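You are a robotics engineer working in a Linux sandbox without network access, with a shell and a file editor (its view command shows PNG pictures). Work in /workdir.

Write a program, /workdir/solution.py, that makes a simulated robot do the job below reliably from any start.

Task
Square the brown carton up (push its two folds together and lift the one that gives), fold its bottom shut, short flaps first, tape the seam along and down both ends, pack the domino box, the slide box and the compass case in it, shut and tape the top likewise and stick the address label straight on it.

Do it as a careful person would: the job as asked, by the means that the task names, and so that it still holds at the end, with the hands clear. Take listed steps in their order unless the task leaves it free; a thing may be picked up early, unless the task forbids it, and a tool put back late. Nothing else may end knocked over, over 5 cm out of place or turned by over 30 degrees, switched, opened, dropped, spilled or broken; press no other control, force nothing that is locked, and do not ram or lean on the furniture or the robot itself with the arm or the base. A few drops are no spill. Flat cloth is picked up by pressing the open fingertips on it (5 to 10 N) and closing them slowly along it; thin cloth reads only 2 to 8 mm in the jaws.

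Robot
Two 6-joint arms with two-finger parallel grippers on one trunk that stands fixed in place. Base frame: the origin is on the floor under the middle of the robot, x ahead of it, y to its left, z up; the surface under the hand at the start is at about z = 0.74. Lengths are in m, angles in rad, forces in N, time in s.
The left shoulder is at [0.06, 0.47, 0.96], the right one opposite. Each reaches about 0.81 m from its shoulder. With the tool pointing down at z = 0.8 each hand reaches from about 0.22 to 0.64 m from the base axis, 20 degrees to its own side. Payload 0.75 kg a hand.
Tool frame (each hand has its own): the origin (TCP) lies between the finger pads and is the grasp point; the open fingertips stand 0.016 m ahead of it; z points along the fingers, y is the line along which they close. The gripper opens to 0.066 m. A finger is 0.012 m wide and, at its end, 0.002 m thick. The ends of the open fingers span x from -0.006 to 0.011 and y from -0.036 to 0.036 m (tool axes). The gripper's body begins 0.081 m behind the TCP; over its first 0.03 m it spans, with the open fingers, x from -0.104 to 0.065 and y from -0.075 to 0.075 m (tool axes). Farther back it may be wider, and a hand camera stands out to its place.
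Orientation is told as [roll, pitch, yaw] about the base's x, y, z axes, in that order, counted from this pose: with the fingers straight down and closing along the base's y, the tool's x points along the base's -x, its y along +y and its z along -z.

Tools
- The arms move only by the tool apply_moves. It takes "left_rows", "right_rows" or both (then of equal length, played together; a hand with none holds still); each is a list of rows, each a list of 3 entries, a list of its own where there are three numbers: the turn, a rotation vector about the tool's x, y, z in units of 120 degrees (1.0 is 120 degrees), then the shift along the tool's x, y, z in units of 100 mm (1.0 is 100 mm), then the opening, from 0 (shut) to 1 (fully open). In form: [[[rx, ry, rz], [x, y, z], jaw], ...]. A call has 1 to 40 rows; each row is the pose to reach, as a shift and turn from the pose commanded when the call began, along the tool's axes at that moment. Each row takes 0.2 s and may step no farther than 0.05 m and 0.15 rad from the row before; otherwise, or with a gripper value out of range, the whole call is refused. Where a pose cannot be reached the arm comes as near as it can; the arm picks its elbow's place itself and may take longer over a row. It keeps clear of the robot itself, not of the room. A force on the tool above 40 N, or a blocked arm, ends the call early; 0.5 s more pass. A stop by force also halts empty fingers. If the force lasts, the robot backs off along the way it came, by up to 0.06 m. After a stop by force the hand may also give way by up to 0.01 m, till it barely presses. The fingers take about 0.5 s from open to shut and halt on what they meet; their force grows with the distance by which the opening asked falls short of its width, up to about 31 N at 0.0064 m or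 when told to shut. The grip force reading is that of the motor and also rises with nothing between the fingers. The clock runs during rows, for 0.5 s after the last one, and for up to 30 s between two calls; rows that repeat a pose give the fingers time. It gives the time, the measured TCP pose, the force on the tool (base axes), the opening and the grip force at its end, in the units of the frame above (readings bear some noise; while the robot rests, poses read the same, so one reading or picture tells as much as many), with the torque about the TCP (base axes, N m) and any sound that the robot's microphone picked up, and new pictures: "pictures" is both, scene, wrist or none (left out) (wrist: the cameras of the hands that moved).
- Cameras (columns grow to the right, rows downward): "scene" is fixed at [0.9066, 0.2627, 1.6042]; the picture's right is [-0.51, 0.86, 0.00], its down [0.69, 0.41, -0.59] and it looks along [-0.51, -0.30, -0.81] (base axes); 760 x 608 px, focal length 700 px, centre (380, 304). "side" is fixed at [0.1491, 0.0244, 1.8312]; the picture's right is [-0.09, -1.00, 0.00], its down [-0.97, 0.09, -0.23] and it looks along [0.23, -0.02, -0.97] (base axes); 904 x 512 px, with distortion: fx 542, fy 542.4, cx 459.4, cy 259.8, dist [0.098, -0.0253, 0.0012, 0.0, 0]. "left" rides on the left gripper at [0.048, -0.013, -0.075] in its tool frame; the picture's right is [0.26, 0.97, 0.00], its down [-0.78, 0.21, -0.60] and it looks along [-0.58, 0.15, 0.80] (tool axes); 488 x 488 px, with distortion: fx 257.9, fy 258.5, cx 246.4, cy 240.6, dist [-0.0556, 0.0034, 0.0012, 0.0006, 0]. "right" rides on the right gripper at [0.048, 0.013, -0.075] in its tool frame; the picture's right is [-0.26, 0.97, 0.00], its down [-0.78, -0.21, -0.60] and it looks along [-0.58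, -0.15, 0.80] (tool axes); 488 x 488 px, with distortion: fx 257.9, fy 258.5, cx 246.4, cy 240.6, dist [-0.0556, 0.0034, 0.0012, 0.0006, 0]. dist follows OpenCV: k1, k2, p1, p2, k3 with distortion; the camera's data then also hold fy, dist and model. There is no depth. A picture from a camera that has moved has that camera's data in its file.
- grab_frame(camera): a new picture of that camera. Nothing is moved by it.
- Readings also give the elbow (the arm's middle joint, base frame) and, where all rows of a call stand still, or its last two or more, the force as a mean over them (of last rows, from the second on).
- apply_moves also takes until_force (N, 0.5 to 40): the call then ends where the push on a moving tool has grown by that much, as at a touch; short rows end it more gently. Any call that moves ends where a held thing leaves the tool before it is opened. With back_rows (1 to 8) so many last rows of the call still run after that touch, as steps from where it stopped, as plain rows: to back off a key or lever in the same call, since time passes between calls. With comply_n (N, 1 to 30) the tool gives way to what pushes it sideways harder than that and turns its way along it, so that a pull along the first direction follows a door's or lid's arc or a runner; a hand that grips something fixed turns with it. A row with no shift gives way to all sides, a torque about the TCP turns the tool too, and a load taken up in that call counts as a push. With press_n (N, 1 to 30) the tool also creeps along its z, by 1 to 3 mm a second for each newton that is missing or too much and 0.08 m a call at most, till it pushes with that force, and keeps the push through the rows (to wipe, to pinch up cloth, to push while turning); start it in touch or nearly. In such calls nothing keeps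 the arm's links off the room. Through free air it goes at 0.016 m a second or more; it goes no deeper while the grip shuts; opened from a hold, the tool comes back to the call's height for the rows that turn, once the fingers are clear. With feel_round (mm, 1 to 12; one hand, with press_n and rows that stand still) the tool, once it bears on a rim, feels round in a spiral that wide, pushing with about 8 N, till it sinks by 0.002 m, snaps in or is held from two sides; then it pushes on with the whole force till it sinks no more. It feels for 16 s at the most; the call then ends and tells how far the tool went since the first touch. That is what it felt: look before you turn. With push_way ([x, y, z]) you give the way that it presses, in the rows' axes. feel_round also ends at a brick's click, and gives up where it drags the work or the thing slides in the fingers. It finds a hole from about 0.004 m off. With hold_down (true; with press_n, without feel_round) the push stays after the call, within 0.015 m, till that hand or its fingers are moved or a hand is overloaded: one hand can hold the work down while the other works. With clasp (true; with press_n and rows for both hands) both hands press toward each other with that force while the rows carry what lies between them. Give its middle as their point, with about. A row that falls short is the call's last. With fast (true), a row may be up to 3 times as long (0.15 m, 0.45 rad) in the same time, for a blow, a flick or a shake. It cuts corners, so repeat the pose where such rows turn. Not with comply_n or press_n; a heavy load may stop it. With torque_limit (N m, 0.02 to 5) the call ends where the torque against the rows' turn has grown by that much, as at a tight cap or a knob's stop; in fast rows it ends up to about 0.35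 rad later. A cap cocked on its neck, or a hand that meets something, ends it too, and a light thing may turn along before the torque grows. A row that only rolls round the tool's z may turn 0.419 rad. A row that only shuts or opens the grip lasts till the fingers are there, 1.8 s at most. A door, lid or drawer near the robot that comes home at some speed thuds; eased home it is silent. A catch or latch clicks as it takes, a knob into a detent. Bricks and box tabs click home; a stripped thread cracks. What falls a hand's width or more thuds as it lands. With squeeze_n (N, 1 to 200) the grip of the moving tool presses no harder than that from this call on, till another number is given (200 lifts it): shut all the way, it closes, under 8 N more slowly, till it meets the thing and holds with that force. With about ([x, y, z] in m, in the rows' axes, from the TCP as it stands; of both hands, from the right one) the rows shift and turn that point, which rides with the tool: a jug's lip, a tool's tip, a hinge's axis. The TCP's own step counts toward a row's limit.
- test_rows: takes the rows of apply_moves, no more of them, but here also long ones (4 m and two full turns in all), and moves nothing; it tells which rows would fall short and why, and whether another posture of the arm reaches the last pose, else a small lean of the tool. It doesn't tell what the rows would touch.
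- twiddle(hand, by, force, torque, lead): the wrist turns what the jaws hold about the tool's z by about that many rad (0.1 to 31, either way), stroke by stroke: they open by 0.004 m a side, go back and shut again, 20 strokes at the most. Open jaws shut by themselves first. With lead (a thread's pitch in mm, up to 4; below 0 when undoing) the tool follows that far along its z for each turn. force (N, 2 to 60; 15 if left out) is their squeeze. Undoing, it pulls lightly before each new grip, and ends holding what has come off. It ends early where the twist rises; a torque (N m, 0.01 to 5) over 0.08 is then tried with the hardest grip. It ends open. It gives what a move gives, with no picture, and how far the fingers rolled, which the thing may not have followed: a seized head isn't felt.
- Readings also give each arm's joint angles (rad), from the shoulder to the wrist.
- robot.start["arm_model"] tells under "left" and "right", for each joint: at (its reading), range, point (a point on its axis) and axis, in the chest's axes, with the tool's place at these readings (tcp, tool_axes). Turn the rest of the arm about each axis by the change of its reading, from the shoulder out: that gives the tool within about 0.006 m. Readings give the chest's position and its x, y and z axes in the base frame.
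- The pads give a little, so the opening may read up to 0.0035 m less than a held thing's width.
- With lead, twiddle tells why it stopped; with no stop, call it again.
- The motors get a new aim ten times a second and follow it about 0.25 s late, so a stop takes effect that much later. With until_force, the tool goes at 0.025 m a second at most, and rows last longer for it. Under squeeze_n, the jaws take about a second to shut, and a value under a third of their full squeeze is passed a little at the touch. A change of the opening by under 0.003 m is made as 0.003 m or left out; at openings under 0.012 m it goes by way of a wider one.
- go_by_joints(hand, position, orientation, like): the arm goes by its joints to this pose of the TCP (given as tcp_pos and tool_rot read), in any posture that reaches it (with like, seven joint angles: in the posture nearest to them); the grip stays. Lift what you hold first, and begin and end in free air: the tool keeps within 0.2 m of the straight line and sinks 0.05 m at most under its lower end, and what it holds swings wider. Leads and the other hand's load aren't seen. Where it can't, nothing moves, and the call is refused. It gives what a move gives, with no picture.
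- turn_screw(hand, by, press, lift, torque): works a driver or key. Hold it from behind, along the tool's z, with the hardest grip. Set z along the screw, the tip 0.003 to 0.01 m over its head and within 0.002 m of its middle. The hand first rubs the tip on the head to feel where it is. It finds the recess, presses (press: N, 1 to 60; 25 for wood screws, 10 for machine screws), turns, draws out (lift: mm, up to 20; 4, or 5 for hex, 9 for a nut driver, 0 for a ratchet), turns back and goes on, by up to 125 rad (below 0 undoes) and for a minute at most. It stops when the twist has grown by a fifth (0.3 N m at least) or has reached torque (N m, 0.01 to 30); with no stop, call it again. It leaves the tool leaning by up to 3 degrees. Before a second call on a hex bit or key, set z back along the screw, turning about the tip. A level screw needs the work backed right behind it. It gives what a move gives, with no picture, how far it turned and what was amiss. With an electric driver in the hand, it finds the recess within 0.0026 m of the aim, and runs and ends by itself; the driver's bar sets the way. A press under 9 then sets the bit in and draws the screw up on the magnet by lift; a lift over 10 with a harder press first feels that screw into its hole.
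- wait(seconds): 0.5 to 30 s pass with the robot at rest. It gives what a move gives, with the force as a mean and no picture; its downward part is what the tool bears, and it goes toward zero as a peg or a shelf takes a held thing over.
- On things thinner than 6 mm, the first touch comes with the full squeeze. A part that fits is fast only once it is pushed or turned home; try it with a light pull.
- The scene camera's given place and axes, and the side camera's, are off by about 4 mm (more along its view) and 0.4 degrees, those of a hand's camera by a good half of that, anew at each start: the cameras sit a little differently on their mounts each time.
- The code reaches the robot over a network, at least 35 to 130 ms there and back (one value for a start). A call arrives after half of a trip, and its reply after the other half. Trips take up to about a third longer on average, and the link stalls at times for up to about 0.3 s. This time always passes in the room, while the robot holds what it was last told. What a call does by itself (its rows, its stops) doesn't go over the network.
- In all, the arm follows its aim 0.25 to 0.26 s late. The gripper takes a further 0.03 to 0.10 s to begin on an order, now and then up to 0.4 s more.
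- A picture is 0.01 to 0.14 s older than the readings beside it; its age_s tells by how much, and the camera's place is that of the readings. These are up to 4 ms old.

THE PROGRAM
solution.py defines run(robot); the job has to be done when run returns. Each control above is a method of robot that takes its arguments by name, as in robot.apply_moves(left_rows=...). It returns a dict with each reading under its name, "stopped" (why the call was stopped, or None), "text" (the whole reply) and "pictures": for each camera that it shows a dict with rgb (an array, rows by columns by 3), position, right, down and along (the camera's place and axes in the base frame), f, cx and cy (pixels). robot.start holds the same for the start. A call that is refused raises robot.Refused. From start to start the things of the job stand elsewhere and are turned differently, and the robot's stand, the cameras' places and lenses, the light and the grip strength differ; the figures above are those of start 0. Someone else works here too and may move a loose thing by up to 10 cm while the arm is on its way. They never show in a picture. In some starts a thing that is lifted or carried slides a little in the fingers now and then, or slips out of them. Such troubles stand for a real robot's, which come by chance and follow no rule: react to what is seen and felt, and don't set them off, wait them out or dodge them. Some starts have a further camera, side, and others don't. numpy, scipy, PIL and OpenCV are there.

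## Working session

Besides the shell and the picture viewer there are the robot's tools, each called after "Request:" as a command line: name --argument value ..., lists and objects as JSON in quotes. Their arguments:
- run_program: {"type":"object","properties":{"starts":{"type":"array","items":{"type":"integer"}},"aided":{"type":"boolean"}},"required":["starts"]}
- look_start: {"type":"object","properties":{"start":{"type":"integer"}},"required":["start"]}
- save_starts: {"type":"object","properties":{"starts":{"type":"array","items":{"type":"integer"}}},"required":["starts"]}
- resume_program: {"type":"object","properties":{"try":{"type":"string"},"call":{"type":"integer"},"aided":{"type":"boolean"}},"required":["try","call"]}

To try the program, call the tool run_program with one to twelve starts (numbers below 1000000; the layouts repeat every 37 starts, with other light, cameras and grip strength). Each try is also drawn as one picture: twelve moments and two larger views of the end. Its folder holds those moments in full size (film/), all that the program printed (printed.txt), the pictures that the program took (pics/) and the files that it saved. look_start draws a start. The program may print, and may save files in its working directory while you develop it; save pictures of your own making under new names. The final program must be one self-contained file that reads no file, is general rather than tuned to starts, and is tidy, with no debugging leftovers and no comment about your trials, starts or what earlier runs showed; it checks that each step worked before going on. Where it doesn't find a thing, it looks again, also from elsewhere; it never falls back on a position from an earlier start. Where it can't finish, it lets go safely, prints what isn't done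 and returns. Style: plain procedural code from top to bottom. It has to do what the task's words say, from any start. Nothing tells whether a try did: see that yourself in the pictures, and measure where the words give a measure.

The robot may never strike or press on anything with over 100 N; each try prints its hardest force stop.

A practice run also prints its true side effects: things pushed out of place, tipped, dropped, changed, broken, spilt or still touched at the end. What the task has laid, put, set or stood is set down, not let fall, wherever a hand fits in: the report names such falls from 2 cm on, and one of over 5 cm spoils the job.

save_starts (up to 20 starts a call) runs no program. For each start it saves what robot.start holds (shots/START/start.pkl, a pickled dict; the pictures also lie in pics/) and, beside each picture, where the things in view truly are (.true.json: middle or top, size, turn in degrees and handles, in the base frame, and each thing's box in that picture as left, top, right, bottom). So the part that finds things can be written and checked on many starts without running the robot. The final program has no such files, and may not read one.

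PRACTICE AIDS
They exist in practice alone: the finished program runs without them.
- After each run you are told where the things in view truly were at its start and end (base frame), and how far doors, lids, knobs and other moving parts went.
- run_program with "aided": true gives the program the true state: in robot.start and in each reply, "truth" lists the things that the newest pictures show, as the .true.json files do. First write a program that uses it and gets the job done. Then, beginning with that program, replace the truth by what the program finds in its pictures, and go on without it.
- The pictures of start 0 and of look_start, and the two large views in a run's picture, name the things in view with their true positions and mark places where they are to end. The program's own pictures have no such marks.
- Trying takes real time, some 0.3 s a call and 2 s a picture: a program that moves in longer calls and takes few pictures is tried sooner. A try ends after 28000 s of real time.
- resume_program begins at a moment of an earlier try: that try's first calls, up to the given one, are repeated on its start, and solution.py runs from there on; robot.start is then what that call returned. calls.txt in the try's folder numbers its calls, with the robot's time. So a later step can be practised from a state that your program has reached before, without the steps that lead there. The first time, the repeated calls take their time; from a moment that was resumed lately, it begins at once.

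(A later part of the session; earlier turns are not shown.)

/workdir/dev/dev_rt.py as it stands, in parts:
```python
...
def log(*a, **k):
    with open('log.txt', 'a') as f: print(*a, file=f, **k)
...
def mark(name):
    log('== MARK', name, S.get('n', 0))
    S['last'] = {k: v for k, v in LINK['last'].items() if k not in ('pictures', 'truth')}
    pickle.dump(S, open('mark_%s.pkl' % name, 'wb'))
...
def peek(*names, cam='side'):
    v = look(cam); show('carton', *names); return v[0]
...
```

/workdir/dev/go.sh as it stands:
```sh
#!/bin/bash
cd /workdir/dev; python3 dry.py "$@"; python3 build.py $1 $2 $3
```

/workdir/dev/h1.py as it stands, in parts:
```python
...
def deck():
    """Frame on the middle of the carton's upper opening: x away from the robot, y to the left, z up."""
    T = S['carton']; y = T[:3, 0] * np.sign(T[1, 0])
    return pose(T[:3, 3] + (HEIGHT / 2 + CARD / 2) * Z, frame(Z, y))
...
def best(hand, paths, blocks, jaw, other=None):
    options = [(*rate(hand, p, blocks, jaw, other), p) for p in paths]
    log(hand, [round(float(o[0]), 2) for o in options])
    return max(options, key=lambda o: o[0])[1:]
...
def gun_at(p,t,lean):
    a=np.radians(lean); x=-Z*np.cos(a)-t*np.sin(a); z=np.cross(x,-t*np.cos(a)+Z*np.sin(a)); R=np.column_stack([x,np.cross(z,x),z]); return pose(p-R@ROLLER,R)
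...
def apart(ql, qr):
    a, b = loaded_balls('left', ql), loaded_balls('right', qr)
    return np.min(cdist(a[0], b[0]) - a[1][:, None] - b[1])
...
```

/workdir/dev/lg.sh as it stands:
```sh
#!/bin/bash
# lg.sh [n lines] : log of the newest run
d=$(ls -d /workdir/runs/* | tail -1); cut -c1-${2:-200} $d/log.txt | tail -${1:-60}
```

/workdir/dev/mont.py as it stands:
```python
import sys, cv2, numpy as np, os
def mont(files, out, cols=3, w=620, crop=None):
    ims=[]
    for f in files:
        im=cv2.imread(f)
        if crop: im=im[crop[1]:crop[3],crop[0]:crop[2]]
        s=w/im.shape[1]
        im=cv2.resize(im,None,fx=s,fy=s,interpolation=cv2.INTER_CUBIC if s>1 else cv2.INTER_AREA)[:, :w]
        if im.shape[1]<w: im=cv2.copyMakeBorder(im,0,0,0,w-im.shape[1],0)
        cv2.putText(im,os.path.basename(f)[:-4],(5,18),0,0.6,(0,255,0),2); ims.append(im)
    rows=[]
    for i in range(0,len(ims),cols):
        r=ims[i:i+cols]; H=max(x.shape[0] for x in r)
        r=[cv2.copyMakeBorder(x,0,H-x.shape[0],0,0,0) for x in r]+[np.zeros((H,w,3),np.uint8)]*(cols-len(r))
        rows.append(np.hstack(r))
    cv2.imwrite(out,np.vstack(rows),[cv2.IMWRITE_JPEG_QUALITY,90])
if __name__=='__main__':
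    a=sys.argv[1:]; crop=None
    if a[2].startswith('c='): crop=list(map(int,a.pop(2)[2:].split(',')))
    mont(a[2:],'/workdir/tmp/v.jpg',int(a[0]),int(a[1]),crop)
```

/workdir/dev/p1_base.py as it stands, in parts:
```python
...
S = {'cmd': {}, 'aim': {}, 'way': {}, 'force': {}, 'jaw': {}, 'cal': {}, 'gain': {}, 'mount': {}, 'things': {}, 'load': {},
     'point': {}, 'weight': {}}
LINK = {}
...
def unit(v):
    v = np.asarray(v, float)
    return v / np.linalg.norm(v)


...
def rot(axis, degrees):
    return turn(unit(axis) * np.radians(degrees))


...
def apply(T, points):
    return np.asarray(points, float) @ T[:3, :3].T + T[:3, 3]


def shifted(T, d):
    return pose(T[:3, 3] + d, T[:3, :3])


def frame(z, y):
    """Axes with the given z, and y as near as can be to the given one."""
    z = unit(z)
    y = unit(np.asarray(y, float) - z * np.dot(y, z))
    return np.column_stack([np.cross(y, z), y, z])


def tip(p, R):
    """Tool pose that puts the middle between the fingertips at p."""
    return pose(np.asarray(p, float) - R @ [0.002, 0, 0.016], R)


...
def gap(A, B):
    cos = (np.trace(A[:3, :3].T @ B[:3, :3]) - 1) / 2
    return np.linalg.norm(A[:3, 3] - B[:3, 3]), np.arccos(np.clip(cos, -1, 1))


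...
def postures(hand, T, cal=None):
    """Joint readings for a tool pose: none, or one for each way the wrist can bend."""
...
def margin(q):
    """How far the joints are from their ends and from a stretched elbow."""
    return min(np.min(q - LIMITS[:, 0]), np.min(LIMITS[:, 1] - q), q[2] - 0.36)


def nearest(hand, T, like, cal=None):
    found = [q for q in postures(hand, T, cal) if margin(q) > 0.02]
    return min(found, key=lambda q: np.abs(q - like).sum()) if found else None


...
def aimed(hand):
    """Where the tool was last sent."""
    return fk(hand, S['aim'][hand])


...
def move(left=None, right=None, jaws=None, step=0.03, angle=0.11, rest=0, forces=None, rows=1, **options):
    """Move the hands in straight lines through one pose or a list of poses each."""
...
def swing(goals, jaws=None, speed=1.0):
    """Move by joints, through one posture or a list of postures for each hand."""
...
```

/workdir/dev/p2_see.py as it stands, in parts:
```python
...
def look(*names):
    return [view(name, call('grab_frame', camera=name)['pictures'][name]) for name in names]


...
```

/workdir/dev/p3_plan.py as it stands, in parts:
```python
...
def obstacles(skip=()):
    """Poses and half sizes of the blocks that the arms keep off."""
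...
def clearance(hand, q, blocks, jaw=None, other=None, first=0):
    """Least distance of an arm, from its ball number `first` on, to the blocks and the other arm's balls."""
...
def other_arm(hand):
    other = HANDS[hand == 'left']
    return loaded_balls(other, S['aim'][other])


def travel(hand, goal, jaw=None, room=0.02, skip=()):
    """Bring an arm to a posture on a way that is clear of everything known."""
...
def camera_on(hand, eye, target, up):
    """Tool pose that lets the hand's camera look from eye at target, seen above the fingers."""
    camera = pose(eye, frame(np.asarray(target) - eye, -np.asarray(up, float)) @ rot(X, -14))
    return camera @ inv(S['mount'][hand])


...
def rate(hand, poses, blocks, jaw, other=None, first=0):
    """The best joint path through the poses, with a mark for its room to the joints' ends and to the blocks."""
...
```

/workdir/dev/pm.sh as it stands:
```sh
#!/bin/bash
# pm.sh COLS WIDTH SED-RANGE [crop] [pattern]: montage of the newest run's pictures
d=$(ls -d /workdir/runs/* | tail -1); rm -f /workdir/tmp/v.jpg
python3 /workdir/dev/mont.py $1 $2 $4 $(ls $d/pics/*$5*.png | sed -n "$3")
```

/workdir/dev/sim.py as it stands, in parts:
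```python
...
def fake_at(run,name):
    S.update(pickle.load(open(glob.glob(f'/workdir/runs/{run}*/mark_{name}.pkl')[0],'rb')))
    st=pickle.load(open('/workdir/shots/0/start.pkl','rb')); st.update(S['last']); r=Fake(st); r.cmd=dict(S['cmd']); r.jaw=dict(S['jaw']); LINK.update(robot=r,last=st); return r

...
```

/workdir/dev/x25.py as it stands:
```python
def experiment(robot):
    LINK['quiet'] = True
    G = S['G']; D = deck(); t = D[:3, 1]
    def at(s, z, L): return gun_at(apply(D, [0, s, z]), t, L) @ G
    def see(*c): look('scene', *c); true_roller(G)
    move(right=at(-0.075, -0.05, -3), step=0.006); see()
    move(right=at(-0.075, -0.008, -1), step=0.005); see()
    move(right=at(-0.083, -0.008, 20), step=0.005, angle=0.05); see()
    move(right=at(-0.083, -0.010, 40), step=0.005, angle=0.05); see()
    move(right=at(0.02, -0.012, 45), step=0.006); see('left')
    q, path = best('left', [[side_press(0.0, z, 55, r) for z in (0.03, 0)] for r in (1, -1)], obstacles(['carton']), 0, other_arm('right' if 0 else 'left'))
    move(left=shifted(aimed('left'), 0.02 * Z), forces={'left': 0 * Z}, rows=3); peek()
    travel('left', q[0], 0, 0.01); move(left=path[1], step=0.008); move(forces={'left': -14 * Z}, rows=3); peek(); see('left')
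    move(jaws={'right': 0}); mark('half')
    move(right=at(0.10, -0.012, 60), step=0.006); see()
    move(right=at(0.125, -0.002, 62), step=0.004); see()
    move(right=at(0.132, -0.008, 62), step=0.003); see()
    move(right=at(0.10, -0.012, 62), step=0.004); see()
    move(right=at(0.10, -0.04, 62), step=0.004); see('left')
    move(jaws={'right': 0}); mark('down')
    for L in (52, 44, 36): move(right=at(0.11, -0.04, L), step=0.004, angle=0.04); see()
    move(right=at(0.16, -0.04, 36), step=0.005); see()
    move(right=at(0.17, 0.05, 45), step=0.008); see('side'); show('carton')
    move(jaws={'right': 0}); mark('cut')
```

```bash
cd /workdir/dev; cat > /tmp/dbg.py <<'E'
import sys
exec(open('/workdir/dev/sim.py').read())
exec(open('/workdir/dev/h1.py').read())
r=fake_at('047','ready')
D=deck(); t=D[:3,1]; G=S['G']
def at(s,z,L): return gun_at(apply(D,[0,s,z]),t,L)@G
print('now', np.degrees(S['aim']['left']).round())
for y in (0.0,0.05,0.08):
 for lean in (45,60):
  for az in (0,30,-30):
   for roll in (1,-1):
    T=D@tip([0.06,y,0.003],rot(Z,az)@frame(rot(Y,lean)@-Z,roll*Y))
    for ql in postures('left',T):
        if margin(ql)<0.1 or abs(ql[3])>2.4: continue
        print(y,lean,az,roll,np.degrees(ql).round(),round(margin(ql),2),'clr %.3f'%clearance('left',ql,obstacles(),0,first=6),[round(apart(ql,nearest('right',at(s,z,L),S['aim']['right']))*1000) for s,z,L in ((0,0.012,50),(0.05,0.012,55),(0.1,0.012,62),(0.126,-0.05,60),(0.126,-0.05,36))])
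E
python3 /tmp/dbg.py
```

```text
now [ 81.  23. 102. -76.  46. -72.]
0.0 45 0 1 [39. 35. 76. 45. 64. 86.] 0.61 clr 0.001 [38, 30, 59, 85, 67]
0.0 45 0 1 [  39.   35.   76. -135.  -65.  -94.] 0.61 clr 0.001 [38, 30, 59, 85, 67]
0.0 45 0 -1 [ 40.  35.  75.  45.  64. -93.] 0.62 clr 0.001 [36, 30, 59, 85, 67]
0.0 45 0 -1 [  40.   35.   75. -135.  -65.   87.] 0.62 clr 0.001 [36, 30, 59, 85, 67]
0.0 45 30 1 [ 45.  23.  96.  48.  33. 105.] 0.82 clr 0.001 [23, 12, 34, 66, 37]
0.0 45 30 1 [  45.   23.   96. -132.  -35.  -75.] 0.75 clr 0.001 [23, 12, 34, 66, 37]
0.0 45 30 -1 [ 45.  23.  95.  47.  34. -74.] 0.82 clr 0.001 [23, 12, 34, 66, 36]
0.0 45 30 -1 [  45.   23.   95. -133.  -35.  106.] 0.73 clr 0.001 [23, 12, 34, 66, 36]
0.0 45 -30 1 [39. 56. 37. 40. 97. 78.] 0.25 clr 0.001 [24, 48, 76, 99, 90]
0.0 45 -30 -1 [  39.   55.   37.   40.   97. -101.] 0.26 clr 0.001 [24, 48, 76, 99, 90]
0.0 60 0 1 [36. 37. 81. 64. 66. 70.] 0.58 clr -0.001 [39, 31, 61, 85, 75]
0.0 60 0 1 [  36.   37.   81. -116.  -67. -110.] 0.58 clr -0.001 [39, 31, 61, 85, 75]
0.0 60 0 -1 [  36.   37.   81.   64.   66. -109.] 0.58 clr -0.001 [39, 31, 61, 85, 75]
0.0 60 0 -1 [  36.   37.   81. -116.  -67.   71.] 0.58 clr -0.001 [39, 31, 61, 85, 75]
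0.0 60 30 1 [ 42.  24. 105.  89.  34.  64.] 0.81 clr -0.001 [24, 14, 37, 65, 44]
0.0 60 30 1 [  42.   24.  105.  -91.  -35. -116.] 0.81 clr -0.001 [24, 14, 37, 65, 44]
0.0 60 30 -1 [  42.   24.  105.   88.   34. -115.] 0.81 clr -0.001 [24, 14, 37, 65, 43]
0.0 60 30 -1 [ 42.  24. 105. -92. -35.  65.] 0.81 clr -0.001 [24, 14, 37, 65, 43]
0.0 60 -30 1 [ 36.  61.  34.  54. 101.  76.] 0.15 clr -0.001 [25, 49, 77, 100, 90]
0.0 60 -30 -1 [  36.   61.   35.   54.  101. -103.] 0.16 clr -0.001 [25, 49, 77, 100, 90]
0.05 45 0 1 [41. 26. 91. 48. 58. 82.] 0.77 clr 0.000 [30, 38, 30, 48, 42]
0.05 45 0 1 [  41.   26.   91. -132.  -60.  -98.] 0.75 clr 0.000 [30, 38, 30, 48, 42]
0.05 45 0 -1 [ 41.  26.  90.  48.  58. -98.] 0.77 clr 0.000 [30, 38, 30, 48, 42]
0.05 45 0 -1 [  41.   26.   90. -132.  -60.   82.] 0.75 clr 0.000 [30, 38, 30, 48, 42]
0.05 45 30 1 [ 47.  16. 108.  53.  29. 101.] 0.95 clr 0.000 [47, 23, 12, 35, 18]
0.05 45 30 1 [  47.   16.  108. -127.  -30.  -79.] 0.84 clr 0.000 [47, 23, 12, 35, 18]
0.05 45 30 -1 [ 48.  16. 107.  52.  29. -78.] 0.95 clr 0.000 [29, 23, 12, 35, 18]
0.05 45 30 -1 [  48.   16.  107. -128.  -30.  102.] 0.82 clr 0.000 [29, 23, 12, 35, 18]
0.05 45 -30 1 [41. 41. 64. 40. 87. 71.] 0.5 clr 0.000 [12, 24, 48, 64, 58]
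0.05 45 -30 -1 [  41.   41.   64.   40.   87. -109.] 0.5 clr 0.000 [12, 24, 48, 64, 58]
0.05 60 0 1 [37. 29. 96. 67. 62. 64.] 0.72 clr -0.001 [31, 39, 31, 48, 42]
0.05 60 0 1 [  37.   29.   96. -113.  -63. -116.] 0.72 clr -0.001 [31, 39, 31, 48, 42]
0.05 60 0 -1 [  37.   29.   96.   67.   62. -116.] 0.72 clr -0.001 [31, 39, 31, 48, 42]
0.05 60 0 -1 [  37.   29.   96. -113.  -63.   64.] 0.72 clr -0.001 [31, 39, 31, 48, 42]
0.05 60 30 1 [ 44.  17. 117.  98.  33.  55.] 0.92 clr -0.001 [49, 24, 14, 36, 25]
0.05 60 30 1 [  44.   17.  117.  -82.  -34. -125.] 0.87 clr -0.001 [49, 24, 14, 36, 25]
0.05 60 30 -1 [  45.   17.  116.   97.   33. -124.] 0.9 clr -0.001 [49, 24, 14, 36, 25]
0.05 60 30 -1 [ 45.  17. 116. -83. -34.  56.] 0.93 clr -0.001 [49, 24, 14, 36, 25]
0.05 60 -30 1 [37. 47. 63. 53. 92. 65.] 0.41 clr -0.001 [14, 25, 49, 64, 59]
0.05 60 -30 1 [  37.   47.   63. -127.  -94. -115.] 0.2 clr -0.001 [14, 25, 49, 64, 59]
0.05 60 -30 -1 [  37.   46.   63.   53.   93. -114.] 0.42 clr -0.001 [14, 25, 49, 64, 59]
0.05 60 -30 -1 [  37.   46.   63. -127.  -94.   66.] 0.2 clr -0.001 [14, 25, 49, 64, 59]
0.08 45 0 1 [42. 21. 99. 50. 55. 80.] 0.85 clr 0.000 [44, 28, 29, 35, 31]
0.08 45 0 1 [  42.   21.   99. -130.  -57. -100.] 0.78 clr 0.000 [44, 28, 29, 35, 31]
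0.08 45 0 -1 [  43.   21.   98.   50.   56. -100.] 0.85 clr 0.000 [34, 28, 29, 35, 31]
0.08 45 0 -1 [  43.   21.   98. -130.  -57.   80.] 0.78 clr 0.000 [34, 28, 29, 35, 31]
0.08 45 30 1 [ 49.  11. 114.  56.  26.  98.] 1.02 clr 0.000 [51, 33, 12, 20, 16]
0.08 45 30 1 [  49.   11.  114. -124.  -28.  -82.] 0.89 clr 0.000 [51, 33, 12, 20, 16]
0.08 45 30 -1 [ 50.  12. 113.  55.  26. -80.] 1.02 clr 0.000 [34, 29, 12, 20, 16]
0.08 45 30 -1 [  50.   12.  113. -125.  -28.  100.] 0.87 clr 0.000 [34, 29, 12, 20, 16]
0.08 45 -30 1 [42. 35. 75. 41. 83. 68.] 0.6 clr 0.000 [19, 11, 40, 51, 49]
0.08 45 -30 -1 [  42.   35.   75.   41.   83. -111.] 0.61 clr 0.000 [19, 11, 40, 51, 49]
0.08 60 0 1 [ 38.  25. 104.  70.  60.  60.] 0.79 clr -0.001 [45, 29, 30, 35, 32]
0.08 60 0 1 [  38.   25.  104. -110.  -62. -120.] 0.76 clr -0.001 [45, 29, 30, 35, 32]
0.08 60 0 -1 [  38.   24.  103.   69.   60. -119.] 0.8 clr -0.001 [45, 29, 30, 35, 32]
0.08 60 0 -1 [  38.   24.  103. -111.  -62.   61.] 0.76 clr -0.001 [45, 29, 30, 35, 32]
0.08 60 30 1 [ 46.  13. 123. 103.  32.  50.] 0.96 clr -0.001 [62, 45, 13, 21, 17]
0.08 60 30 1 [  46.   13.  123.  -77.  -33. -130.] 0.79 clr -0.001 [62, 45, 13, 21, 17]
0.08 60 30 -1 [  46.   13.  123.  102.   32. -129.] 0.81 clr -0.001 [62, 45, 13, 21, 17]
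0.08 60 30 -1 [ 46.  13. 123. -78. -33.  51.] 0.97 clr -0.001 [62, 45, 13, 21, 17]
0.08 60 -30 1 [38. 41. 74. 53. 89. 61.] 0.51 clr -0.001 [26, 12, 41, 52, 50]
0.08 60 -30 1 [  38.   41.   74. -127.  -90. -119.] 0.26 clr -0.001 [26, 12, 41, 52, 50]
0.08 60 -30 -1 [  38.   40.   74.   53.   89. -118.] 0.52 clr -0.001 [26, 12, 41, 52, 50]
0.08 60 -30 -1 [  38.   40.   74. -127.  -90.   62.] 0.26 clr -0.001 [26, 12, 41, 52, 50]
```

```bash
cd /workdir/dev; python3 - <<'E'
s=open('x25.py').read()
a=s.index("    q, path = best('left'"); b=s.index("    move(jaws={'right': 0}); mark('half')")
s=s[:a]+"""    def side(x, s, az, z=0): return D @ tip([x, s, z + 0.003], rot(Z, az) @ frame(rot(Y, 52) @ -Z, Y))
    log(gap(aimed('left'), side(0, 0.08, 90)))
    move(left=side(0.033, 0.08, 90), jaws={'left': 0.5}, forces={'left': -6 * Z}, step=0.008)
    move(left=[side(0.058, 0.08, 60), side(0.058, 0.06, 30), side(0.058, 0.02, 0)], jaws={'left': 0}, step=0.012, angle=0.08); peek()
    move(forces={'left': -14 * Z}, rows=3); see('left')
"""+s[b:]
s=s.replace("at(0.02, -0.012, 45)","at(0.0, -0.012, 45)")
open('x25.py','w').write(s)
E
./go.sh x25.py 047 ready v | head -20
```

```text
#302 t=3 | l [0.285 0.003 0.915] e[-1 3 -9] r[ 1.1 0.1 -0.1] F[0 0 0] w66.0 | r [ 0.486 -0.067 1.075] e[-2 0 12] r[ 1. -1.1 0.1] F[0 0 0] w0.0 
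#304 t=5 | r [ 0.479 -0.065 1.124] e[-2 0 17] r[ 1.1 -1.7 0.2] F[0 0 0] w0.0 
#306 t=8 | r [ 0.418 -0.041 1.118] e[-2 -2 12] r[ 0.5 -1.7 0.7] F[0 0 0] w0.0 
#308 t=12 | r [ 0.358 -0.015 1.083] e[ 0 -1 4] r[-1. -1.3 1. ] F[0 0 0] w0.0 
#310 t=16 | r [0.268 0.025 1.07 ] e[1 3 3] r[-1.1 -1.4 1. ] F[0 0 0] w0.0 
(np.float64(0.0008441812172882125), np.float64(0.05235987755982854))
#313 t=17 | l [0.297 0.036 0.919] e[-1 5 -5] r[0.6 0.7 0.2] F[0 0 0] w33.0 
ent(r); print('dry ok, t=%.0f'%r.t)
         ~~~~~~~~~~^^^
  File "x25.py", line 14, in experiment
    move(left=[side(0.058, 0.08, 60), side(0.058, 0.06, 30), side(0.058, 0.02, 0)], jaws={'left': 0}, step=0.012, angle=0.08); peek()
    ~~~~^^^^^^^^^^^^^^^^^^^^^^^^^^^^^^^^^^^^^^^^^^^^^^^^^^^^^^^^^^^^^^^^^^^^^^^^^^^^^^^^^^^^^^^^^^^^^^^^^^^^^^^^^^^^^^^^^^^^^
  File "/workdir/dev/p1_base.py", line 296, in move
    raise Failed('the %s arm does not reach' % hand)
Failed: the left arm does not reach

resume 047_start9 call 301
```

```bash
cd /workdir/dev; cat > /tmp/dbg.py <<'E'
import sys
exec(open('/workdir/dev/sim.py').read())
exec(open('/workdir/dev/h1.py').read())
r=fake_at('047','ready')
D=deck(); t=D[:3,1]; G=S['G']
def at(s,z,L): return gun_at(apply(D,[0,s,z]),t,L)@G
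def side(x, s, az, lean): return D @ tip([x, s, 0.003], rot(Z, az) @ frame(rot(Y, lean) @ -Z, Y))
for lean in (35,42,50):
  q=S['aim']['left']
  for x,s,az in ((0,0.08,90),(0.04,0.08,75),(0.058,0.08,60),(0.058,0.08,45),(0.058,0.06,30),(0.058,0.04,15),(0.058,0.02,0)):
    q=nearest('left',side(x,s,az,lean),q)
    print(lean,x,s,az,np.degrees(q).round(),[round(apart(q,nearest('right',at(s,z,L),S['aim']['right']))*1000) for s,z,L in ((-0.04,0.012,45),(-0.02,0.012,48),(0.0,0.012,50))])
E
python3 /tmp/dbg.py
```

```text
35 0 0.08 90 [  75.   23.   90.  -40.   49. -108.] [-12, -22, -27]
35 0.04 0.08 75 [  68.   15.  104.  -34.   33. -128.] [45, 26, 14]
35 0.058 0.08 60 [  62.   11.  109.  -15.   25. -162.] [55, 40, 32]
35 0.058 0.08 45 [  57.   11.  109. -168.  -27.  -23.] [52, 38, 32]
35 0.058 0.06 30 [  51.   16.  102. -152.  -36.  -54.] [39, 32, 32]
35 0.058 0.04 15 [  46.   23.   91. -147.  -49.  -72.] [31, 30, 31]
35 0.058 0.02 0 [  43.   31.   77. -147.  -64.  -84.] [27, 25, 27]
42 0 0.08 90 [ 77.  23.  95. -52.  45. -96.] [7, -14, -19]
42 0.04 0.08 75 [  70.   13.  109.  -52.   27. -111.] [57, 37, 22]
42 0.058 0.08 60 [  62.    9.  115.  -28.   14. -149.] [68, 51, 41]
42 0.058 0.08 45 [  56.   10.  115. -153.  -17.  -39.] [66, 51, 43]
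42 0.058 0.06 30 [  49.   15.  108. -135.  -31.  -71.] [52, 44, 43]
42 0.058 0.04 15 [  44.   22.   96. -135.  -46.  -84.] [44, 40, 35]
42 0.058 0.02 0 [  41.   31.   81. -138.  -63.  -92.] [32, 26, 28]
50 0 0.08 90 [ 79.  23. 100. -67.  45. -81.] [33, 7, -9]
50 0.04 0.08 75 [ 71.  13. 115. -79.  25. -83.] [69, 51, 34]
50 0.058 0.08 60 [ 63.   9. 122. -94.   7. -83.] [82, 65, 53]
50 0.058 0.08 45 [ 55.   9. 121. -96. -10. -96.] [81, 66, 56]
50 0.058 0.06 30 [  47.   14.  113. -110.  -28.  -96.] [67, 59, 50]
50 0.058 0.04 15 [  42.   22.  101. -119.  -46.  -99.] [52, 41, 35]
50 0.058 0.02 0 [  39.   32.   84. -127.  -63. -101.] [32, 26, 29]
```

```bash
cd /workdir/dev; python3 - <<'E'
s=open('x25.py').read()
a=s.index("    log(gap(aimed"); b=s.index("    move(jaws={'right': 0}); mark('half')")
s=s[:a]+"""    move(left=shifted(aimed('left'), 0.025 * Z), forces={'left': 0 * Z}, rows=4); peek(); look('left')
    way = [S['aim']['left']]
    for T in (side(0.045, 0.09, 75, 0.025), side(0.058, 0.07, 30, 0.025), side(0.058, 0.03, 0, 0.025)): way.append(nearest('left', T, way[-1]))
    log(np.degrees(way).round())
    swing({'left': way[1:]}, {'left': 0}); peek(); move(left=side(0.058, 0.03, 0), step=0.008)
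    move(forces={'left': -14 * Z}, rows=3); see('left')
"""+s[b:]
s=s.replace("at(0.0, -0.012, 45)","at(-0.01, -0.012, 40)")
open('x25.py','w').write(s)
E
./go.sh x25.py 047 ready v | tail -32 | cut -c1-150
```

```text
#302 t=3 | l [0.285 0.003 0.915] e[-1 3 -9] r[ 1.1 0.1 -0.1] F[0 0 0] w66.0 | r [ 0.486 -0.067 1.075] e[-2 0 12] r[ 1. -1.1 0.1] F[0 0 0] w0.0 
#304 t=5 | r [ 0.479 -0.065 1.124] e[-2 0 17] r[ 1.1 -1.7 0.2] F[0 0 0] w0.0 
#306 t=8 | r [ 0.418 -0.041 1.118] e[-2 -2 12] r[ 0.5 -1.7 0.7] F[0 0 0] w0.0 
#308 t=12 | r [ 0.358 -0.015 1.083] e[ 0 -1 4] r[-1. -1.3 1. ] F[0 0 0] w0.0 
#310 t=15 | r [0.291 0.016 1.08 ] e[1 3 3] r[-0.9 -1.3 1. ] F[0 0 0] w0.0 
#313 t=16 | l [ 0.286 -0.001 0.958] e[ 0 -2 9] r[-1. -0.2 0. ] F[0 0 0] w66.0 
[[  81.   21.  101.  -73.   47.  -77.]
 [  72.    9.  117.  -78.   27.  -84.]
 [  47.   10.  115. -110.  -29.  -95.]
 [  39.   28.   86. -126.  -64. -101.]]
#316 t=20 | l [0.374 0.043 0.945] e[ 1 0 -5] r[ 0.3 0.2 -0.1] F[0 0 0] w0.0 
#318 t=21 | l [0.372 0.045 0.916] e[-1 2 -9] r[0.6 0.8 0.2] F[0 0 0] w0.0 
#319 t=22 | l [0.367 0.052 0.893] e[ -5 9 -31] r[ 3.3 1.7 -0.5] F[0 0 0] w0.0 
#322 t=23 | r [0.291 0.016 1.08 ] e[1 3 3] r[-0.9 -1.3 1. ] F[0 0 0] w0.0 
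#323 t=29 | r [0.139 0.077 1.033] e[0 2 2] r[-1.4 -1.5 0.8] F[0 0 0] w0.0 
#325 t=31 | r [0.111 0.087 1.037] e[-1 2 1] r[-1.6 -1.4 0.7] F[0 0 0] w0.0 
#327 t=32 | r [0.104 0.09 1.03 ] e[-1 2 1] r[-1.4 -1.2 0.7] F[0 0 0] w0.0 
#329 t=35 | r [0.136 0.075 1.036] e[ 2 -1 11] r[-0.6 -1.2 0.8] F[0 0 0] w0.0 
#331 t=37 | r [0.136 0.076 0.994] e[ 1 0 -3] r[-2.1 -1.5 0.8] F[0 0 0] w0.0 
#334 t=37 | r [0.136 0.076 0.994] e[ 1 0 -3] r[-2.1 -1.5 0.8] F[0 0 0] w0.0 
#335 t=40 | r [0.149 0.069 1.034] e[ 2 -1 10] r[-0.6 -1.1 0.9] F[0 0 0] w0.0 
#337 t=42 | r [0.17 0.061 1.052] e[ 1 -2 10] r[-0.3 -1.1 1. ] F[0 0 0] w0.0 
#339 t=44 | r [0.192 0.051 1.066] e[ 1 -2 10] r[-0. -1.1 1. ] F[0 0 0] w0.0 
#341 t=46 | r [0.145 0.075 1.058] e[0 3 2] r[-0.7 -1.2 0.9] F[0 0 0] w0.0 
#343 t=49 | r [0.11 0.088 1.131] e[0 2 2] r[-1.1 -1.4 0.9] F[0 0 0] w0.0 
#346 t=50 | r [0.11 0.088 1.131] e[0 2 2] r[-1.1 -1.4 0.9] F[0 0 0] w0.0 
dry ok, t=50
resume 047_start9 call 301
```

Request:
resume_program --try "047_start9" --call 301 --aided true

```text
start 9: the program ran to its end; ended at 739 s after 45 calls; force stops 0; side effects: lot carton back bottom is still touched; lot gun is still touched; picture: runs/048_start9/film.png
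truly, at the start (base frame, m): brown carton middle [0.45, 0.067, 0.742], turned -90.0 degrees; domino box middle [0.402, 0.382, 0.758], turned 126.0 degrees; brown carton inside top [0.408, 0.067, 0.818], turned -90.0 degrees; slide box middle [0.284, 0.271, 0.758], turned -89.0 degrees; compass case middle [0.492, -0.448, 0.755], turned -164.0 degrees; address label middle [0.526, 0.308, 0.815], turned -90.0 degrees; brown carton back bottom flap middle [0.364, -0.082, 0.751], turned to 0.0 degrees (shut 90.0, open 0.0); label feeder middle [0.561, 0.307, 0.777], turned -90.0 degrees; brown carton back wall middle [0.45, -0.082, 0.751], turned to 178.0 degrees (shut 90.0, open 0.0); brown carton front bottom flap middle [0.364, 0.067, 0.742], turned to 0.0 degrees (shut 90.0, open 0.0); brown carton back top flap middle [0.536, -0.082, 0.751], turned to 0.0 degrees (shut 90.0, open 0.0); brown carton left bottom flap middle [0.368, 0.103, 0.748], turned to 0.0 degrees (shut 90.0, open 0.0); blue tape gun middle [0.454, -0.304, 0.769], turned 10.0 degrees; brown carton left wall middle [0.45, 0.103, 0.748], turned to 2.0 degrees (shut 90.0, open 0.0); brown carton front top flap middle [0.536, 0.067, 0.742], turned to 0.0 degrees (shut 90.0, open 0.0); brown carton left top flap middle [0.532, 0.103, 0.748], turned to 0.0 degrees (shut 90.0, open 0.0)
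truly, at the end (base frame, m): brown carton middle [0.343, -0.103, 0.864], turned -22.0 degrees; domino box middle [0.402, 0.382, 0.758], turned 126.0 degrees; brown carton inside top [0.372, -0.032, 0.906], turned -22.0 degrees; slide box middle [0.284, 0.271, 0.758], turned -89.0 degrees; compass case middle [0.492, -0.448, 0.755], turned -164.0 degrees; address label middle [0.526, 0.308, 0.815], turned -90.0 degrees; brown carton back bottom flap middle [0.392, 0.001, 0.912], turned to 90.3 degrees (shut 90.0, open 0.0); brown carton back wall middle [0.407, 0.037, 0.864], turned to 92.6 degrees (shut 90.0, open 0.0); brown carton left bottom flap middle [0.306, -0.007, 0.908], turned to 90.0 degrees (shut 90.0, open 0.0); blue tape gun middle [0.155, 0.05, 1.089], turned -26.0 degrees; brown carton front bottom flap middle [0.357, -0.068, 0.912], turned to 90.2 degrees (shut 90.0, open 0.0); brown carton right bottom flap middle [0.443, -0.059, 0.908], turned to 90.0 degrees (shut 90.0, open 0.0); brown carton left wall middle [0.271, 0.009, 0.864], turned to 87.4 degrees (shut 90.0, open 0.0); brown carton back top flap middle [0.406, 0.036, 0.778], turned to 0.6 degrees (shut 90.0, open 0.0); brown carton right wall middle [0.478, -0.075, 0.864], turned to 87.4 degrees (shut 90.0, open 0.0); brown carton left top flap middle [0.271, 0.009, 0.782], turned to -0.0 degrees (shut 90.0, open 0.0)
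truly, parts that move: brown carton back bottom flap turns from 90 (shut) to 0 (open) degrees: 0 at the start, 0 to 90.3 on the way, 90.3 at the end; brown carton back wall turns from 90 (shut) to 0 (open) degrees: 178 at the start, 92.6 to 178 on the way, 92.6 at the end; brown carton front bottom flap turns from 90 (shut) to 0 (open) degrees: 0 at the start, 0 to 90.3 on the way, 90.2 at the end; brown carton back top flap turns from 90 (shut) to 0 (open) degrees: 0 at the start, 0 to 1.6 on the way, 0.6 at the end; brown carton left bottom flap turns from 90 (shut) to 0 (open) degrees: 0 at the start, 0 to 90 on the way, 90 at the end; brown carton left wall turns from 90 (shut) to 0 (open) degrees: 2 at the start, 2 to 87.4 on the way, 87.4 at the end; brown carton front top flap turns from 90 (shut) to 0 (open) degrees: 0 at the start, 0 to 0 on the way, 0 at the end; brown carton left top flap turns from 90 (shut) to 0 (open) degrees: 0 at the start, 0 to 0 on the way, -0 at the end
```

```bash
cd /workdir/dev; ./lg.sh 60 170; ./pm.sh 4 380 '5,16p' c=340,190,540,400 scene
```

```text
     roller kin [  -9. -107.  -56.] true [  -6. -123.  -60.] twist 5.0 pitch 0.8 lean 5 push [ 3.   2.9 -3.2]
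     roller kin [ -11. -106.  -17.] true [ -10. -125.  -20.] twist 6.0 pitch 0.2 lean 8 push [ 3.4  2.6 -1.8]
     roller kin [  -7. -106.  -10.] true [  -6. -121.   -7.] twist 5.1 pitch -0.0 lean 27 push [2.6 2.  1.2]
#308 t=698 | r [ 0.37 -0.02 1.08] e[11 -6 1] r[-2.2 -1.6 0.4] F[ 4 2 -3] w22.0 heard: rip
     roller kin [  -4. -103.   -4.] true [  -4. -119.    6.] twist 5.7 pitch 0.1 lean 48 push [-0.5  3.4  1.1]
#310 t=702 | r [0.294 0.013 1.084] e[4 0 7] r[-2.1 -2.7 2. ] F[ 0 -4 1] w22.0 heard: rip, rip
     roller kin [  2. -24.   1.] true [  2. -41.  13.] twist 6.2 pitch -0.5 lean 49 push [-1.2  1.2 -3.2]
     C [0.342, -0.103, 0.864] yaw -22.0 tilt 90 corner 87 87 bottom 90,90,90,90 top ?,?,1,-0
[[  81.   21.  101.  -73.   47.  -77.]
 [  72.    9.  117.  -78.   27.  -84.]
 [  47.   10.  115. -110.  -29.  -95.]
 [  39.   28.   86. -126.  -64. -101.]]
     C [0.342, -0.103, 0.864] yaw -22.0 tilt 90 corner 87 87 bottom 90,90,90,90 top ?,?,1,-0
     roller kin [  3. -22.   2.] true [  4. -39.  13.] twist 6.1 pitch 0.0 lean 49 push [-0.5  0.8 -3.3]
== MARK half 322
#323 t=717 | r [0.14 0.074 1.034] e[1 0 3] r[-2.1 -1.2 0.9] F[ 1 -6 -1] w22.0 heard: rip, rip, rip
     roller kin [-0. 94. -3.] true [ 1. 82. 14.] twist 6.2 pitch 0.2 lean 68 push [ 1.2  0.4 -1.7]
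     roller kin [ -0. 123.   1.] true [  1. 113.  14.] twist 4.9 pitch 0.3 lean 68 push [-0.1  0.5 -0.4]
#327 t=720 | r [0.102 0.089 1.029] e[-3 1 0] r[-0.5 0.1 0.4] F[ 1 -4 -4] w21.7 heard: snap, rip
     roller kin [  0. 135.  -8.] true [ -1. 131.  -7.] twist 0.9 pitch -0.2 lean 63 push [ 0.9 -0.3 -0.5]
     roller kin [  0. 119. -21.] true [ -6. 129. -36.] twist -4.9 pitch -1.8 lean 55 push [ 5.2 -3.6 -0.8]
     roller kin [  1. 118. -46.] true [ -7. 129. -62.] twist -5.3 pitch -2.2 lean 55 push [ 4.5 -3.3 -0.6]
== MARK down 334
     roller kin [ -3. 116. -48.] true [-11. 130. -62.] twist -5.6 pitch -2.3 lean 46 push [ 2.9 -1.3 -0.2]
#337 t=730 | r [0.165 0.064 1.036] e[-4 2 -5] r[-0.2 0.5 0.2] F[-1 5 -4] w22.2 heard: snap
     roller kin [ -0. 115. -46.] true [-11. 132. -58.] twist -5.6 pitch -2.8 lean 38 push [ 1.  -0.9 -0.4]
     roller kin [  1. 117. -43.] true [ -8. 134. -53.] twist -5.3 pitch -2.6 lean 30 push [ 1.8 -1.5 -2. ]
     roller kin [ -2. 161. -41.] true [-10. 179. -51.] twist -5.5 pitch -2.3 lean 30 push [1.7 0.4 0.9]
     roller kin [ -2. 173.  47.] true [-10. 187.  35.] twist -4.8 pitch -2.1 lean 40 push [2.4 0.5 1.9]
     C [0.343, -0.103, 0.864] yaw -22.0 tilt 90 corner 87 87 bottom 90,90,90,90 top ?,?,1,-0
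== MARK cut 346
```

View /workdir/tmp/v.jpg

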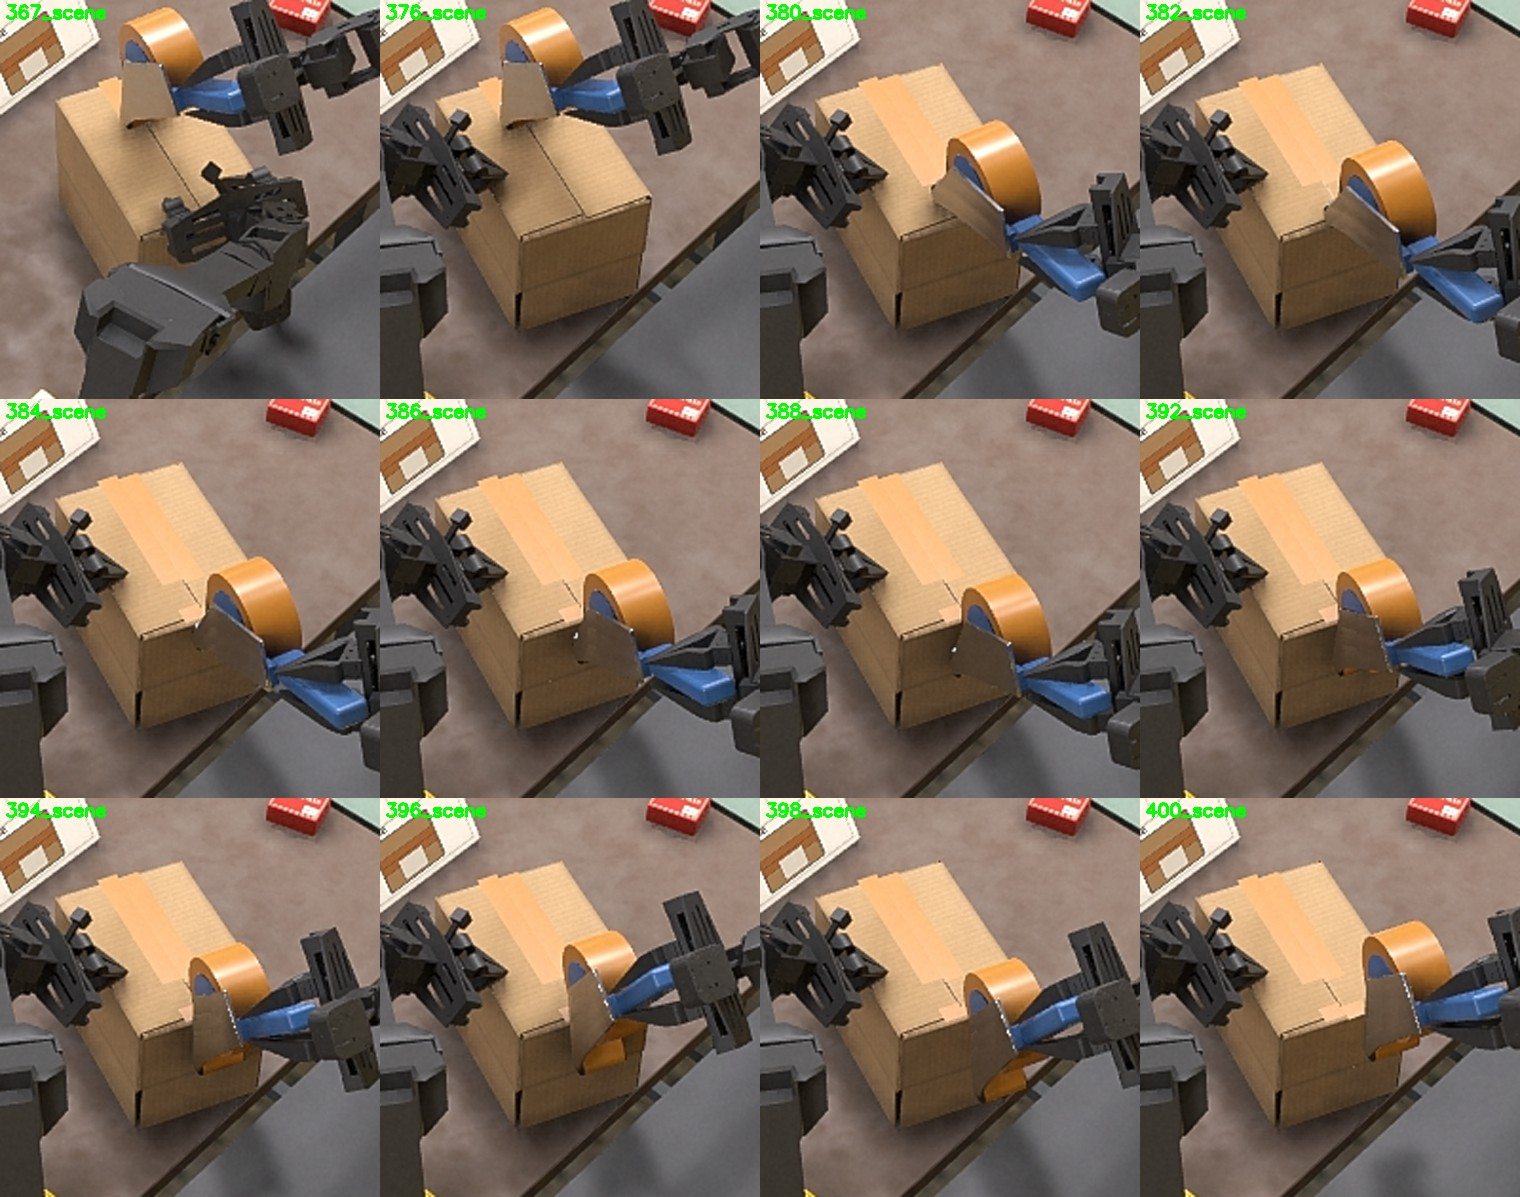

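```bash
cd /workdir/runs; grep -l "heard" */log.txt; for r in 039 040 041 042; do echo == $r; grep -E "roller|heard|^lift|^hop|^lean" ${r}_start9/log.txt | cut -c1-170 | sed -e 's/| r \[.*\] e/e/' | head -48; done
```

```text
037_start9/log.txt
038_start9/log.txt
039_start9/log.txt
047_start9/log.txt
048_start9/log.txt
== 039
lift
     roller kin [-3. 70. 28.] true [ 2. 78. 30.] twist -1.4 pitch 1.9 lean -16 push [-0.1 -1.   1.9]
     roller kin [-2. 71. 50.] true [ 2. 78. 52.] twist -1.4 pitch 1.8 lean -16 push [ 0.2 -0.3  0.5]
     roller kin [-3. 60. 63.] true [ 2. 68. 65.] twist -1.4 pitch 2.1 lean -16 push [-1.2 -2.6  6.2]
#280 t=643 e[ 1 2 -6] r[-0.3 0.6 0.2] F[ 1 1 -6] w21.7 heard: snap
     roller kin [-2. 41. 94.] true [ 3. 49. 96.] twist -1.2 pitch 2.2 lean -16 push [-1.6 -3.   7. ]
     roller kin [ -2.   2. 136.] true [  3.   8. 138.] twist -0.9 pitch 2.1 lean -16 push [-0.5 -1.3  2.7]
hops
hop 0.0
     roller kin [ 37. -85.  26.] true [ 36. -79.  26.] twist -0.6 pitch 0.1 lean -1 push [-0.4 -0.4  3.9]
hop 0.012
     roller kin [ 38. -57.  29.] true [ 34. -50.  31.] twist -1.3 pitch -0.6 lean -2 push [-0.6 -0.5  4.8]
hop 0.024
     roller kin [ 39. -19.  31.] true [ 34. -12.  32.] twist -1.3 pitch -0.7 lean -2 push [-0.6 -0.4  4.1]
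hop 0.036
== 040
== 041
== 042
```

```bash
cd /workdir/runs; for r in 037 038; do echo == $r; grep -E "roller|heard" ${r}_start9/log.txt | cut -c1-190 | sed -e 's/| r \[.*\] e/e/' | head -30; done; tail -32 039_start9/log.txt | cut -c1-170| sed -e 's/| r \[.*\] e/e/' | grep -v "^     C"; ls 038_start9/pics | head -30 | tr '\n' ' '
```

```text
== 037
     gun: centre [ 0.  3. -1.] handle [-91. -22.   3.] roller(kin) [  -1. -115.  -46.]
     gun: centre [ 1.  4. -3.] handle [-91. -22.   4.] roller(kin) [  -2. -117.   20.]
     gun: centre [-0.  5. -0.] handle [-92. -22.   3.] roller(kin) [  15. -107.   16.]
     gun: centre [-0.  4. -1.] handle [-93. -22.   3.] roller(kin) [  -5. -113.  -19.]
#263 t=628 e[ 12 -15 -19] r[-12.5 -0.7 2.9] F[ -1 -11 -6] w25.6 heard: rip
     gun: centre [-5. 16.  1.] handle [-90. -25.   2.] roller(kin) [ 11. -75. -30.]
#266 t=630 e[ 3 -4 0] r[ 0.4 0.4 -1.1] F[-2 2 -5] w22.0 heard: rip, rip, snap
     gun: centre [ 7. -7.  8.] handle [-86. -22.  11.] roller(kin) [  5. -23.  51.]
== 038
     roller kin [  -2. -150.  -53.] true [   5. -147.  -51.] twist 0.0 pitch 2.7 lean -0 push [-1.4 -1.2  7.8]
     roller kin [  -1. -112.  -51.] true [   6. -126.  -54.] twist 4.7 pitch 2.5 lean 3 push [-1.7  2.2  5.3]
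#257 t=619 e[ 1 1 -4] r[ 2.2 0.2 -1.8] F[ 1 -3 -8] w22.2 heard: rip, rip
     roller kin [   1. -109.  -12.] true [   9. -125.  -15.] twist 5.0 pitch 3.0 lean 3 push [-2.3  1.5  4.5]
     roller kin [  -3. -110.   30.] true [   8. -115.   28.] twist 2.1 pitch 3.6 lean 0 push [-0.9 -1.1  6. ]
     roller kin [ -8. -43.  35.] true [  3. -49.  30.] twist 2.6 pitch 3.8 lean -8 push [-1.  -1.3  4.4]
#263 t=626 e[-6 6 0] r[ 3.8 0.8 -1.1] F[1 3 5] w21.7 heard: snap, rip
     roller kin [ -8. -41.  16.] true [  4. -43.  13.] twist 1.5 pitch 3.9 lean -12 push [ 0.4  0.5 -3.9]
#265 t=629 e[-4 6 -4] r[ 4. 1.1 -1.5] F[-1 -5 1] w21.7 heard: rip, rip
     roller kin [-7. 19. 12.] true [-3. 24. 13.] twist -0.6 pitch 1.6 lean -15 push [-1.7 -1.1 -1. ]
#268 t=631 | l [0.356 0.206 0.979] e[1 0 0] r[ 0.3 -0.2 0.1] F[ 4 -2 -1] w65.9 heard: rip
#270 t=635 e[-7 7 -5] r[ 2.8 1. -0.9] F[-2 -6 2] w21.7 heard: rip, rip, rip
     roller kin [-10. 106.  10.] true [ -7. 114.  12.] twist -1.7 pitch 1.3 lean -19 push [-0.1  0.9 -5.4]
#288 t=652 e[-1 0 1] r[0.1 0.3 0.1] F[-1 0 -6] w21.7
     roller kin [ 37. -85.  26.] true [ 36. -79.  26.] twist -0.6 pitch 0.1 lean -1 push [-0.4 -0.4  3.9]
hop 0.012
#290 t=653 e[ 0 0 -2] r[0.1 0.6 0. ] F[-1 -5 -6] w21.7
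#291 t=654 e[1 3 2] r[-0.4 -0.3 0.4] F[ 0 2 11] w21.7
#292 t=655 e[ 2 -3 2] r[-0.9 -0.1 0.4] F[-1 -4 4] w21.7
#293 t=656 e[-1 -1 4] r[0.5 0.3 0.1] F[-1 -2 -6] w21.7
     roller kin [ 38. -57.  29.] true [ 34. -50.  31.] twist -1.3 pitch -0.6 lean -2 push [-0.6 -0.5  4.8]
hop 0.024
#295 t=658 e[-1 0 -1] r[0.1 0.4 0.2] F[-2 -5 -6] w21.7
#296 t=659 e[0 1 2] r[-0.2 -0.2 0.5] F[ 0 1 10] w21.7
#297 t=660 e[ 2 -2 2] r[-0.7 -0.1 0.1] F[-1 -6 2] w21.7
#298 t=661 e[ 0 -2 6] r[0.5 0.2 0.2] F[-3 -5 -8] w21.7
     roller kin [ 39. -19.  31.] true [ 34. -12.  32.] twist -1.3 pitch -0.7 lean -2 push [-0.6 -0.4  4.1]
hop 0.036
#300 t=663 e[-1 1 0] r[-0. 0.3 0.1] F[-2 -8 -8] w21.7
#301 t=664 e[-2 2 2] r[-0.3 0.3 0.9] F[2 8 6] w21.7
#302 t=665 e[ 2 -1 2] r[-0.5 0.4 0.4] F[-3 -7 2] w21.7
Traceback (most recent call last):
  File "solution.py", line 1226, in run
    experiment(robot)
    ~~~~~~~~~~^^^^^^^
  File "solution.py", line 1210, in experiment
    s += 0.015; move(right=at(s, 0.0105, 0, 0.04), step=0.005); move(right=at(s, 0.025, 0, 0.04), forces={'right': 0 * Z}, rows=3); see()
                                                                ~~~~^^^^^^^^^^^^^^^^^^^^^^^^^^^^^^^^^^^^^^^^^^^^^^^^^^^^^^^^^^^^^^
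  File "solution.py", line 296, in move
    raise Failed('the %s arm does not reach' % hand)
<run_path>.Failed: the right arm does not reach

305_scene.json 305_scene.png 308_scene.json 308_scene.png 310_scene.json 310_scene.png 312_scene.json 312_scene.png 314_scene.json 314_scene.png 316_scene.json 316_scene.png 318_scene.json 318_scene.png 319_side.json 319_side.png 321_side.json 321_side.png 323_scene.json 323_scene.png 
```

```bash
cd /workdir/dev; cat > x26.py <<'E'
def eye_on(hand, eye, target, skip=()):
    blocks, other = obstacles(skip), other_arm(hand)
    opts = [rate(hand, [camera_on(hand, np.array(eye), np.array(target), u)], blocks, 1, other) for u in (Z, -Z, X, -X, Y, -Y, unit(X + Y), unit(X - Y), unit(-X + Y), unit(-X - Y))]
    m, q = max(opts, key=lambda o: o[0]); log('eye', m); travel(hand, q[0], 1); return look(hand)
def experiment(robot):
    LINK['quiet'] = True
    G = S['G']; D = deck(); t = D[:3, 1]
    def at(s, z, L): return gun_at(apply(D, [0, s, z]), t, L) @ G
    move(left=shifted(aimed('left'), 0.04 * Z), forces={'left': 0 * Z}, rows=4)
    eye_on('left', apply(D, [0.10, -0.20, 0.12]), apply(D, [0, -0.114, -0.03]))
    move(right=[at(0.1, 0.1, 45), at(0.0, 0.1, 30)])
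    p = apply(D, [0, 0, 0.11])
    eye_on('left', p + 0.17 * D[:3, 0], p)
    eye_on('left', p + 0.13 * D[:3, 0] + 0.11 * D[:3, 1], p)
    move(right=[at(0.0, 0.1, 70)])
    eye_on('left', p + 0.13 * D[:3, 0] - 0.11 * D[:3, 1], p)
E
./go.sh x26.py 048 cut v | grep -v '^#'
```

```text
eye -inf
y ok, t=%.0f'%r.t)
         ~~~~~~~~~~^^^
  File "x26.py", line 10, in experiment
    eye_on('left', apply(D, [0.10, -0.20, 0.12]), apply(D, [0, -0.114, -0.03]))
    ~~~~~~^^^^^^^^^^^^^^^^^^^^^^^^^^^^^^^^^^^^^^^^^^^^^^^^^^^^^^^^^^^^^^^^^^^^^
  File "x26.py", line 4, in eye_on
    m, q = max(opts, key=lambda o: o[0]); log('eye', m); travel(hand, q[0], 1); return look(hand)
                                                                      ~^^^
TypeError: 'NoneType' object is not subscriptable

resume 048_start9 call 346
```

```bash
cd /workdir/dev; cat >> h1.py <<'E'
def eye_on(hand, eyes, target, skip=()):
    blocks, other = obstacles(skip), other_arm(hand)
    for eye in np.reshape(eyes, (-1, 3)):
        opts = [rate(hand, [camera_on(hand, eye, np.array(target) + d, u)], blocks, 1, other) for d in (0 * Z, -0.07 * Z) for u in (Z, -Z, X, -X, Y, -Y, unit(X + Y), unit(X - Y), unit(-X + Y), unit(-X - Y))]
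        m, q = max(opts, key=lambda o: o[0]); log('eye', m)
        if m > 0.05: travel(hand, q[0], 1); return look(hand)
E
python3 - <<'E'
s=open('x26.py').read()
s=s[s.index('def experiment'):]
s=s.replace("apply(D, [0.10, -0.20, 0.12])","apply(D, [[0.10, -0.20, 0.12], [0.15, -0.19, 0.08], [0.2, -0.17, 0.08], [0.15, -0.16, 0.1], [0.2, -0.15, 0.05]])")
open('x26.py','w').write(s)
E
./go.sh x26.py 048 cut v | grep -v '^#'
```

```text
eye -inf
eye -inf
eye 0.1904247451849752
eye 0.45616146070828817
eye 0.4305742177232032
eye 0.2420322192631567
dry ok, t=33
resume 048_start9 call 346
```

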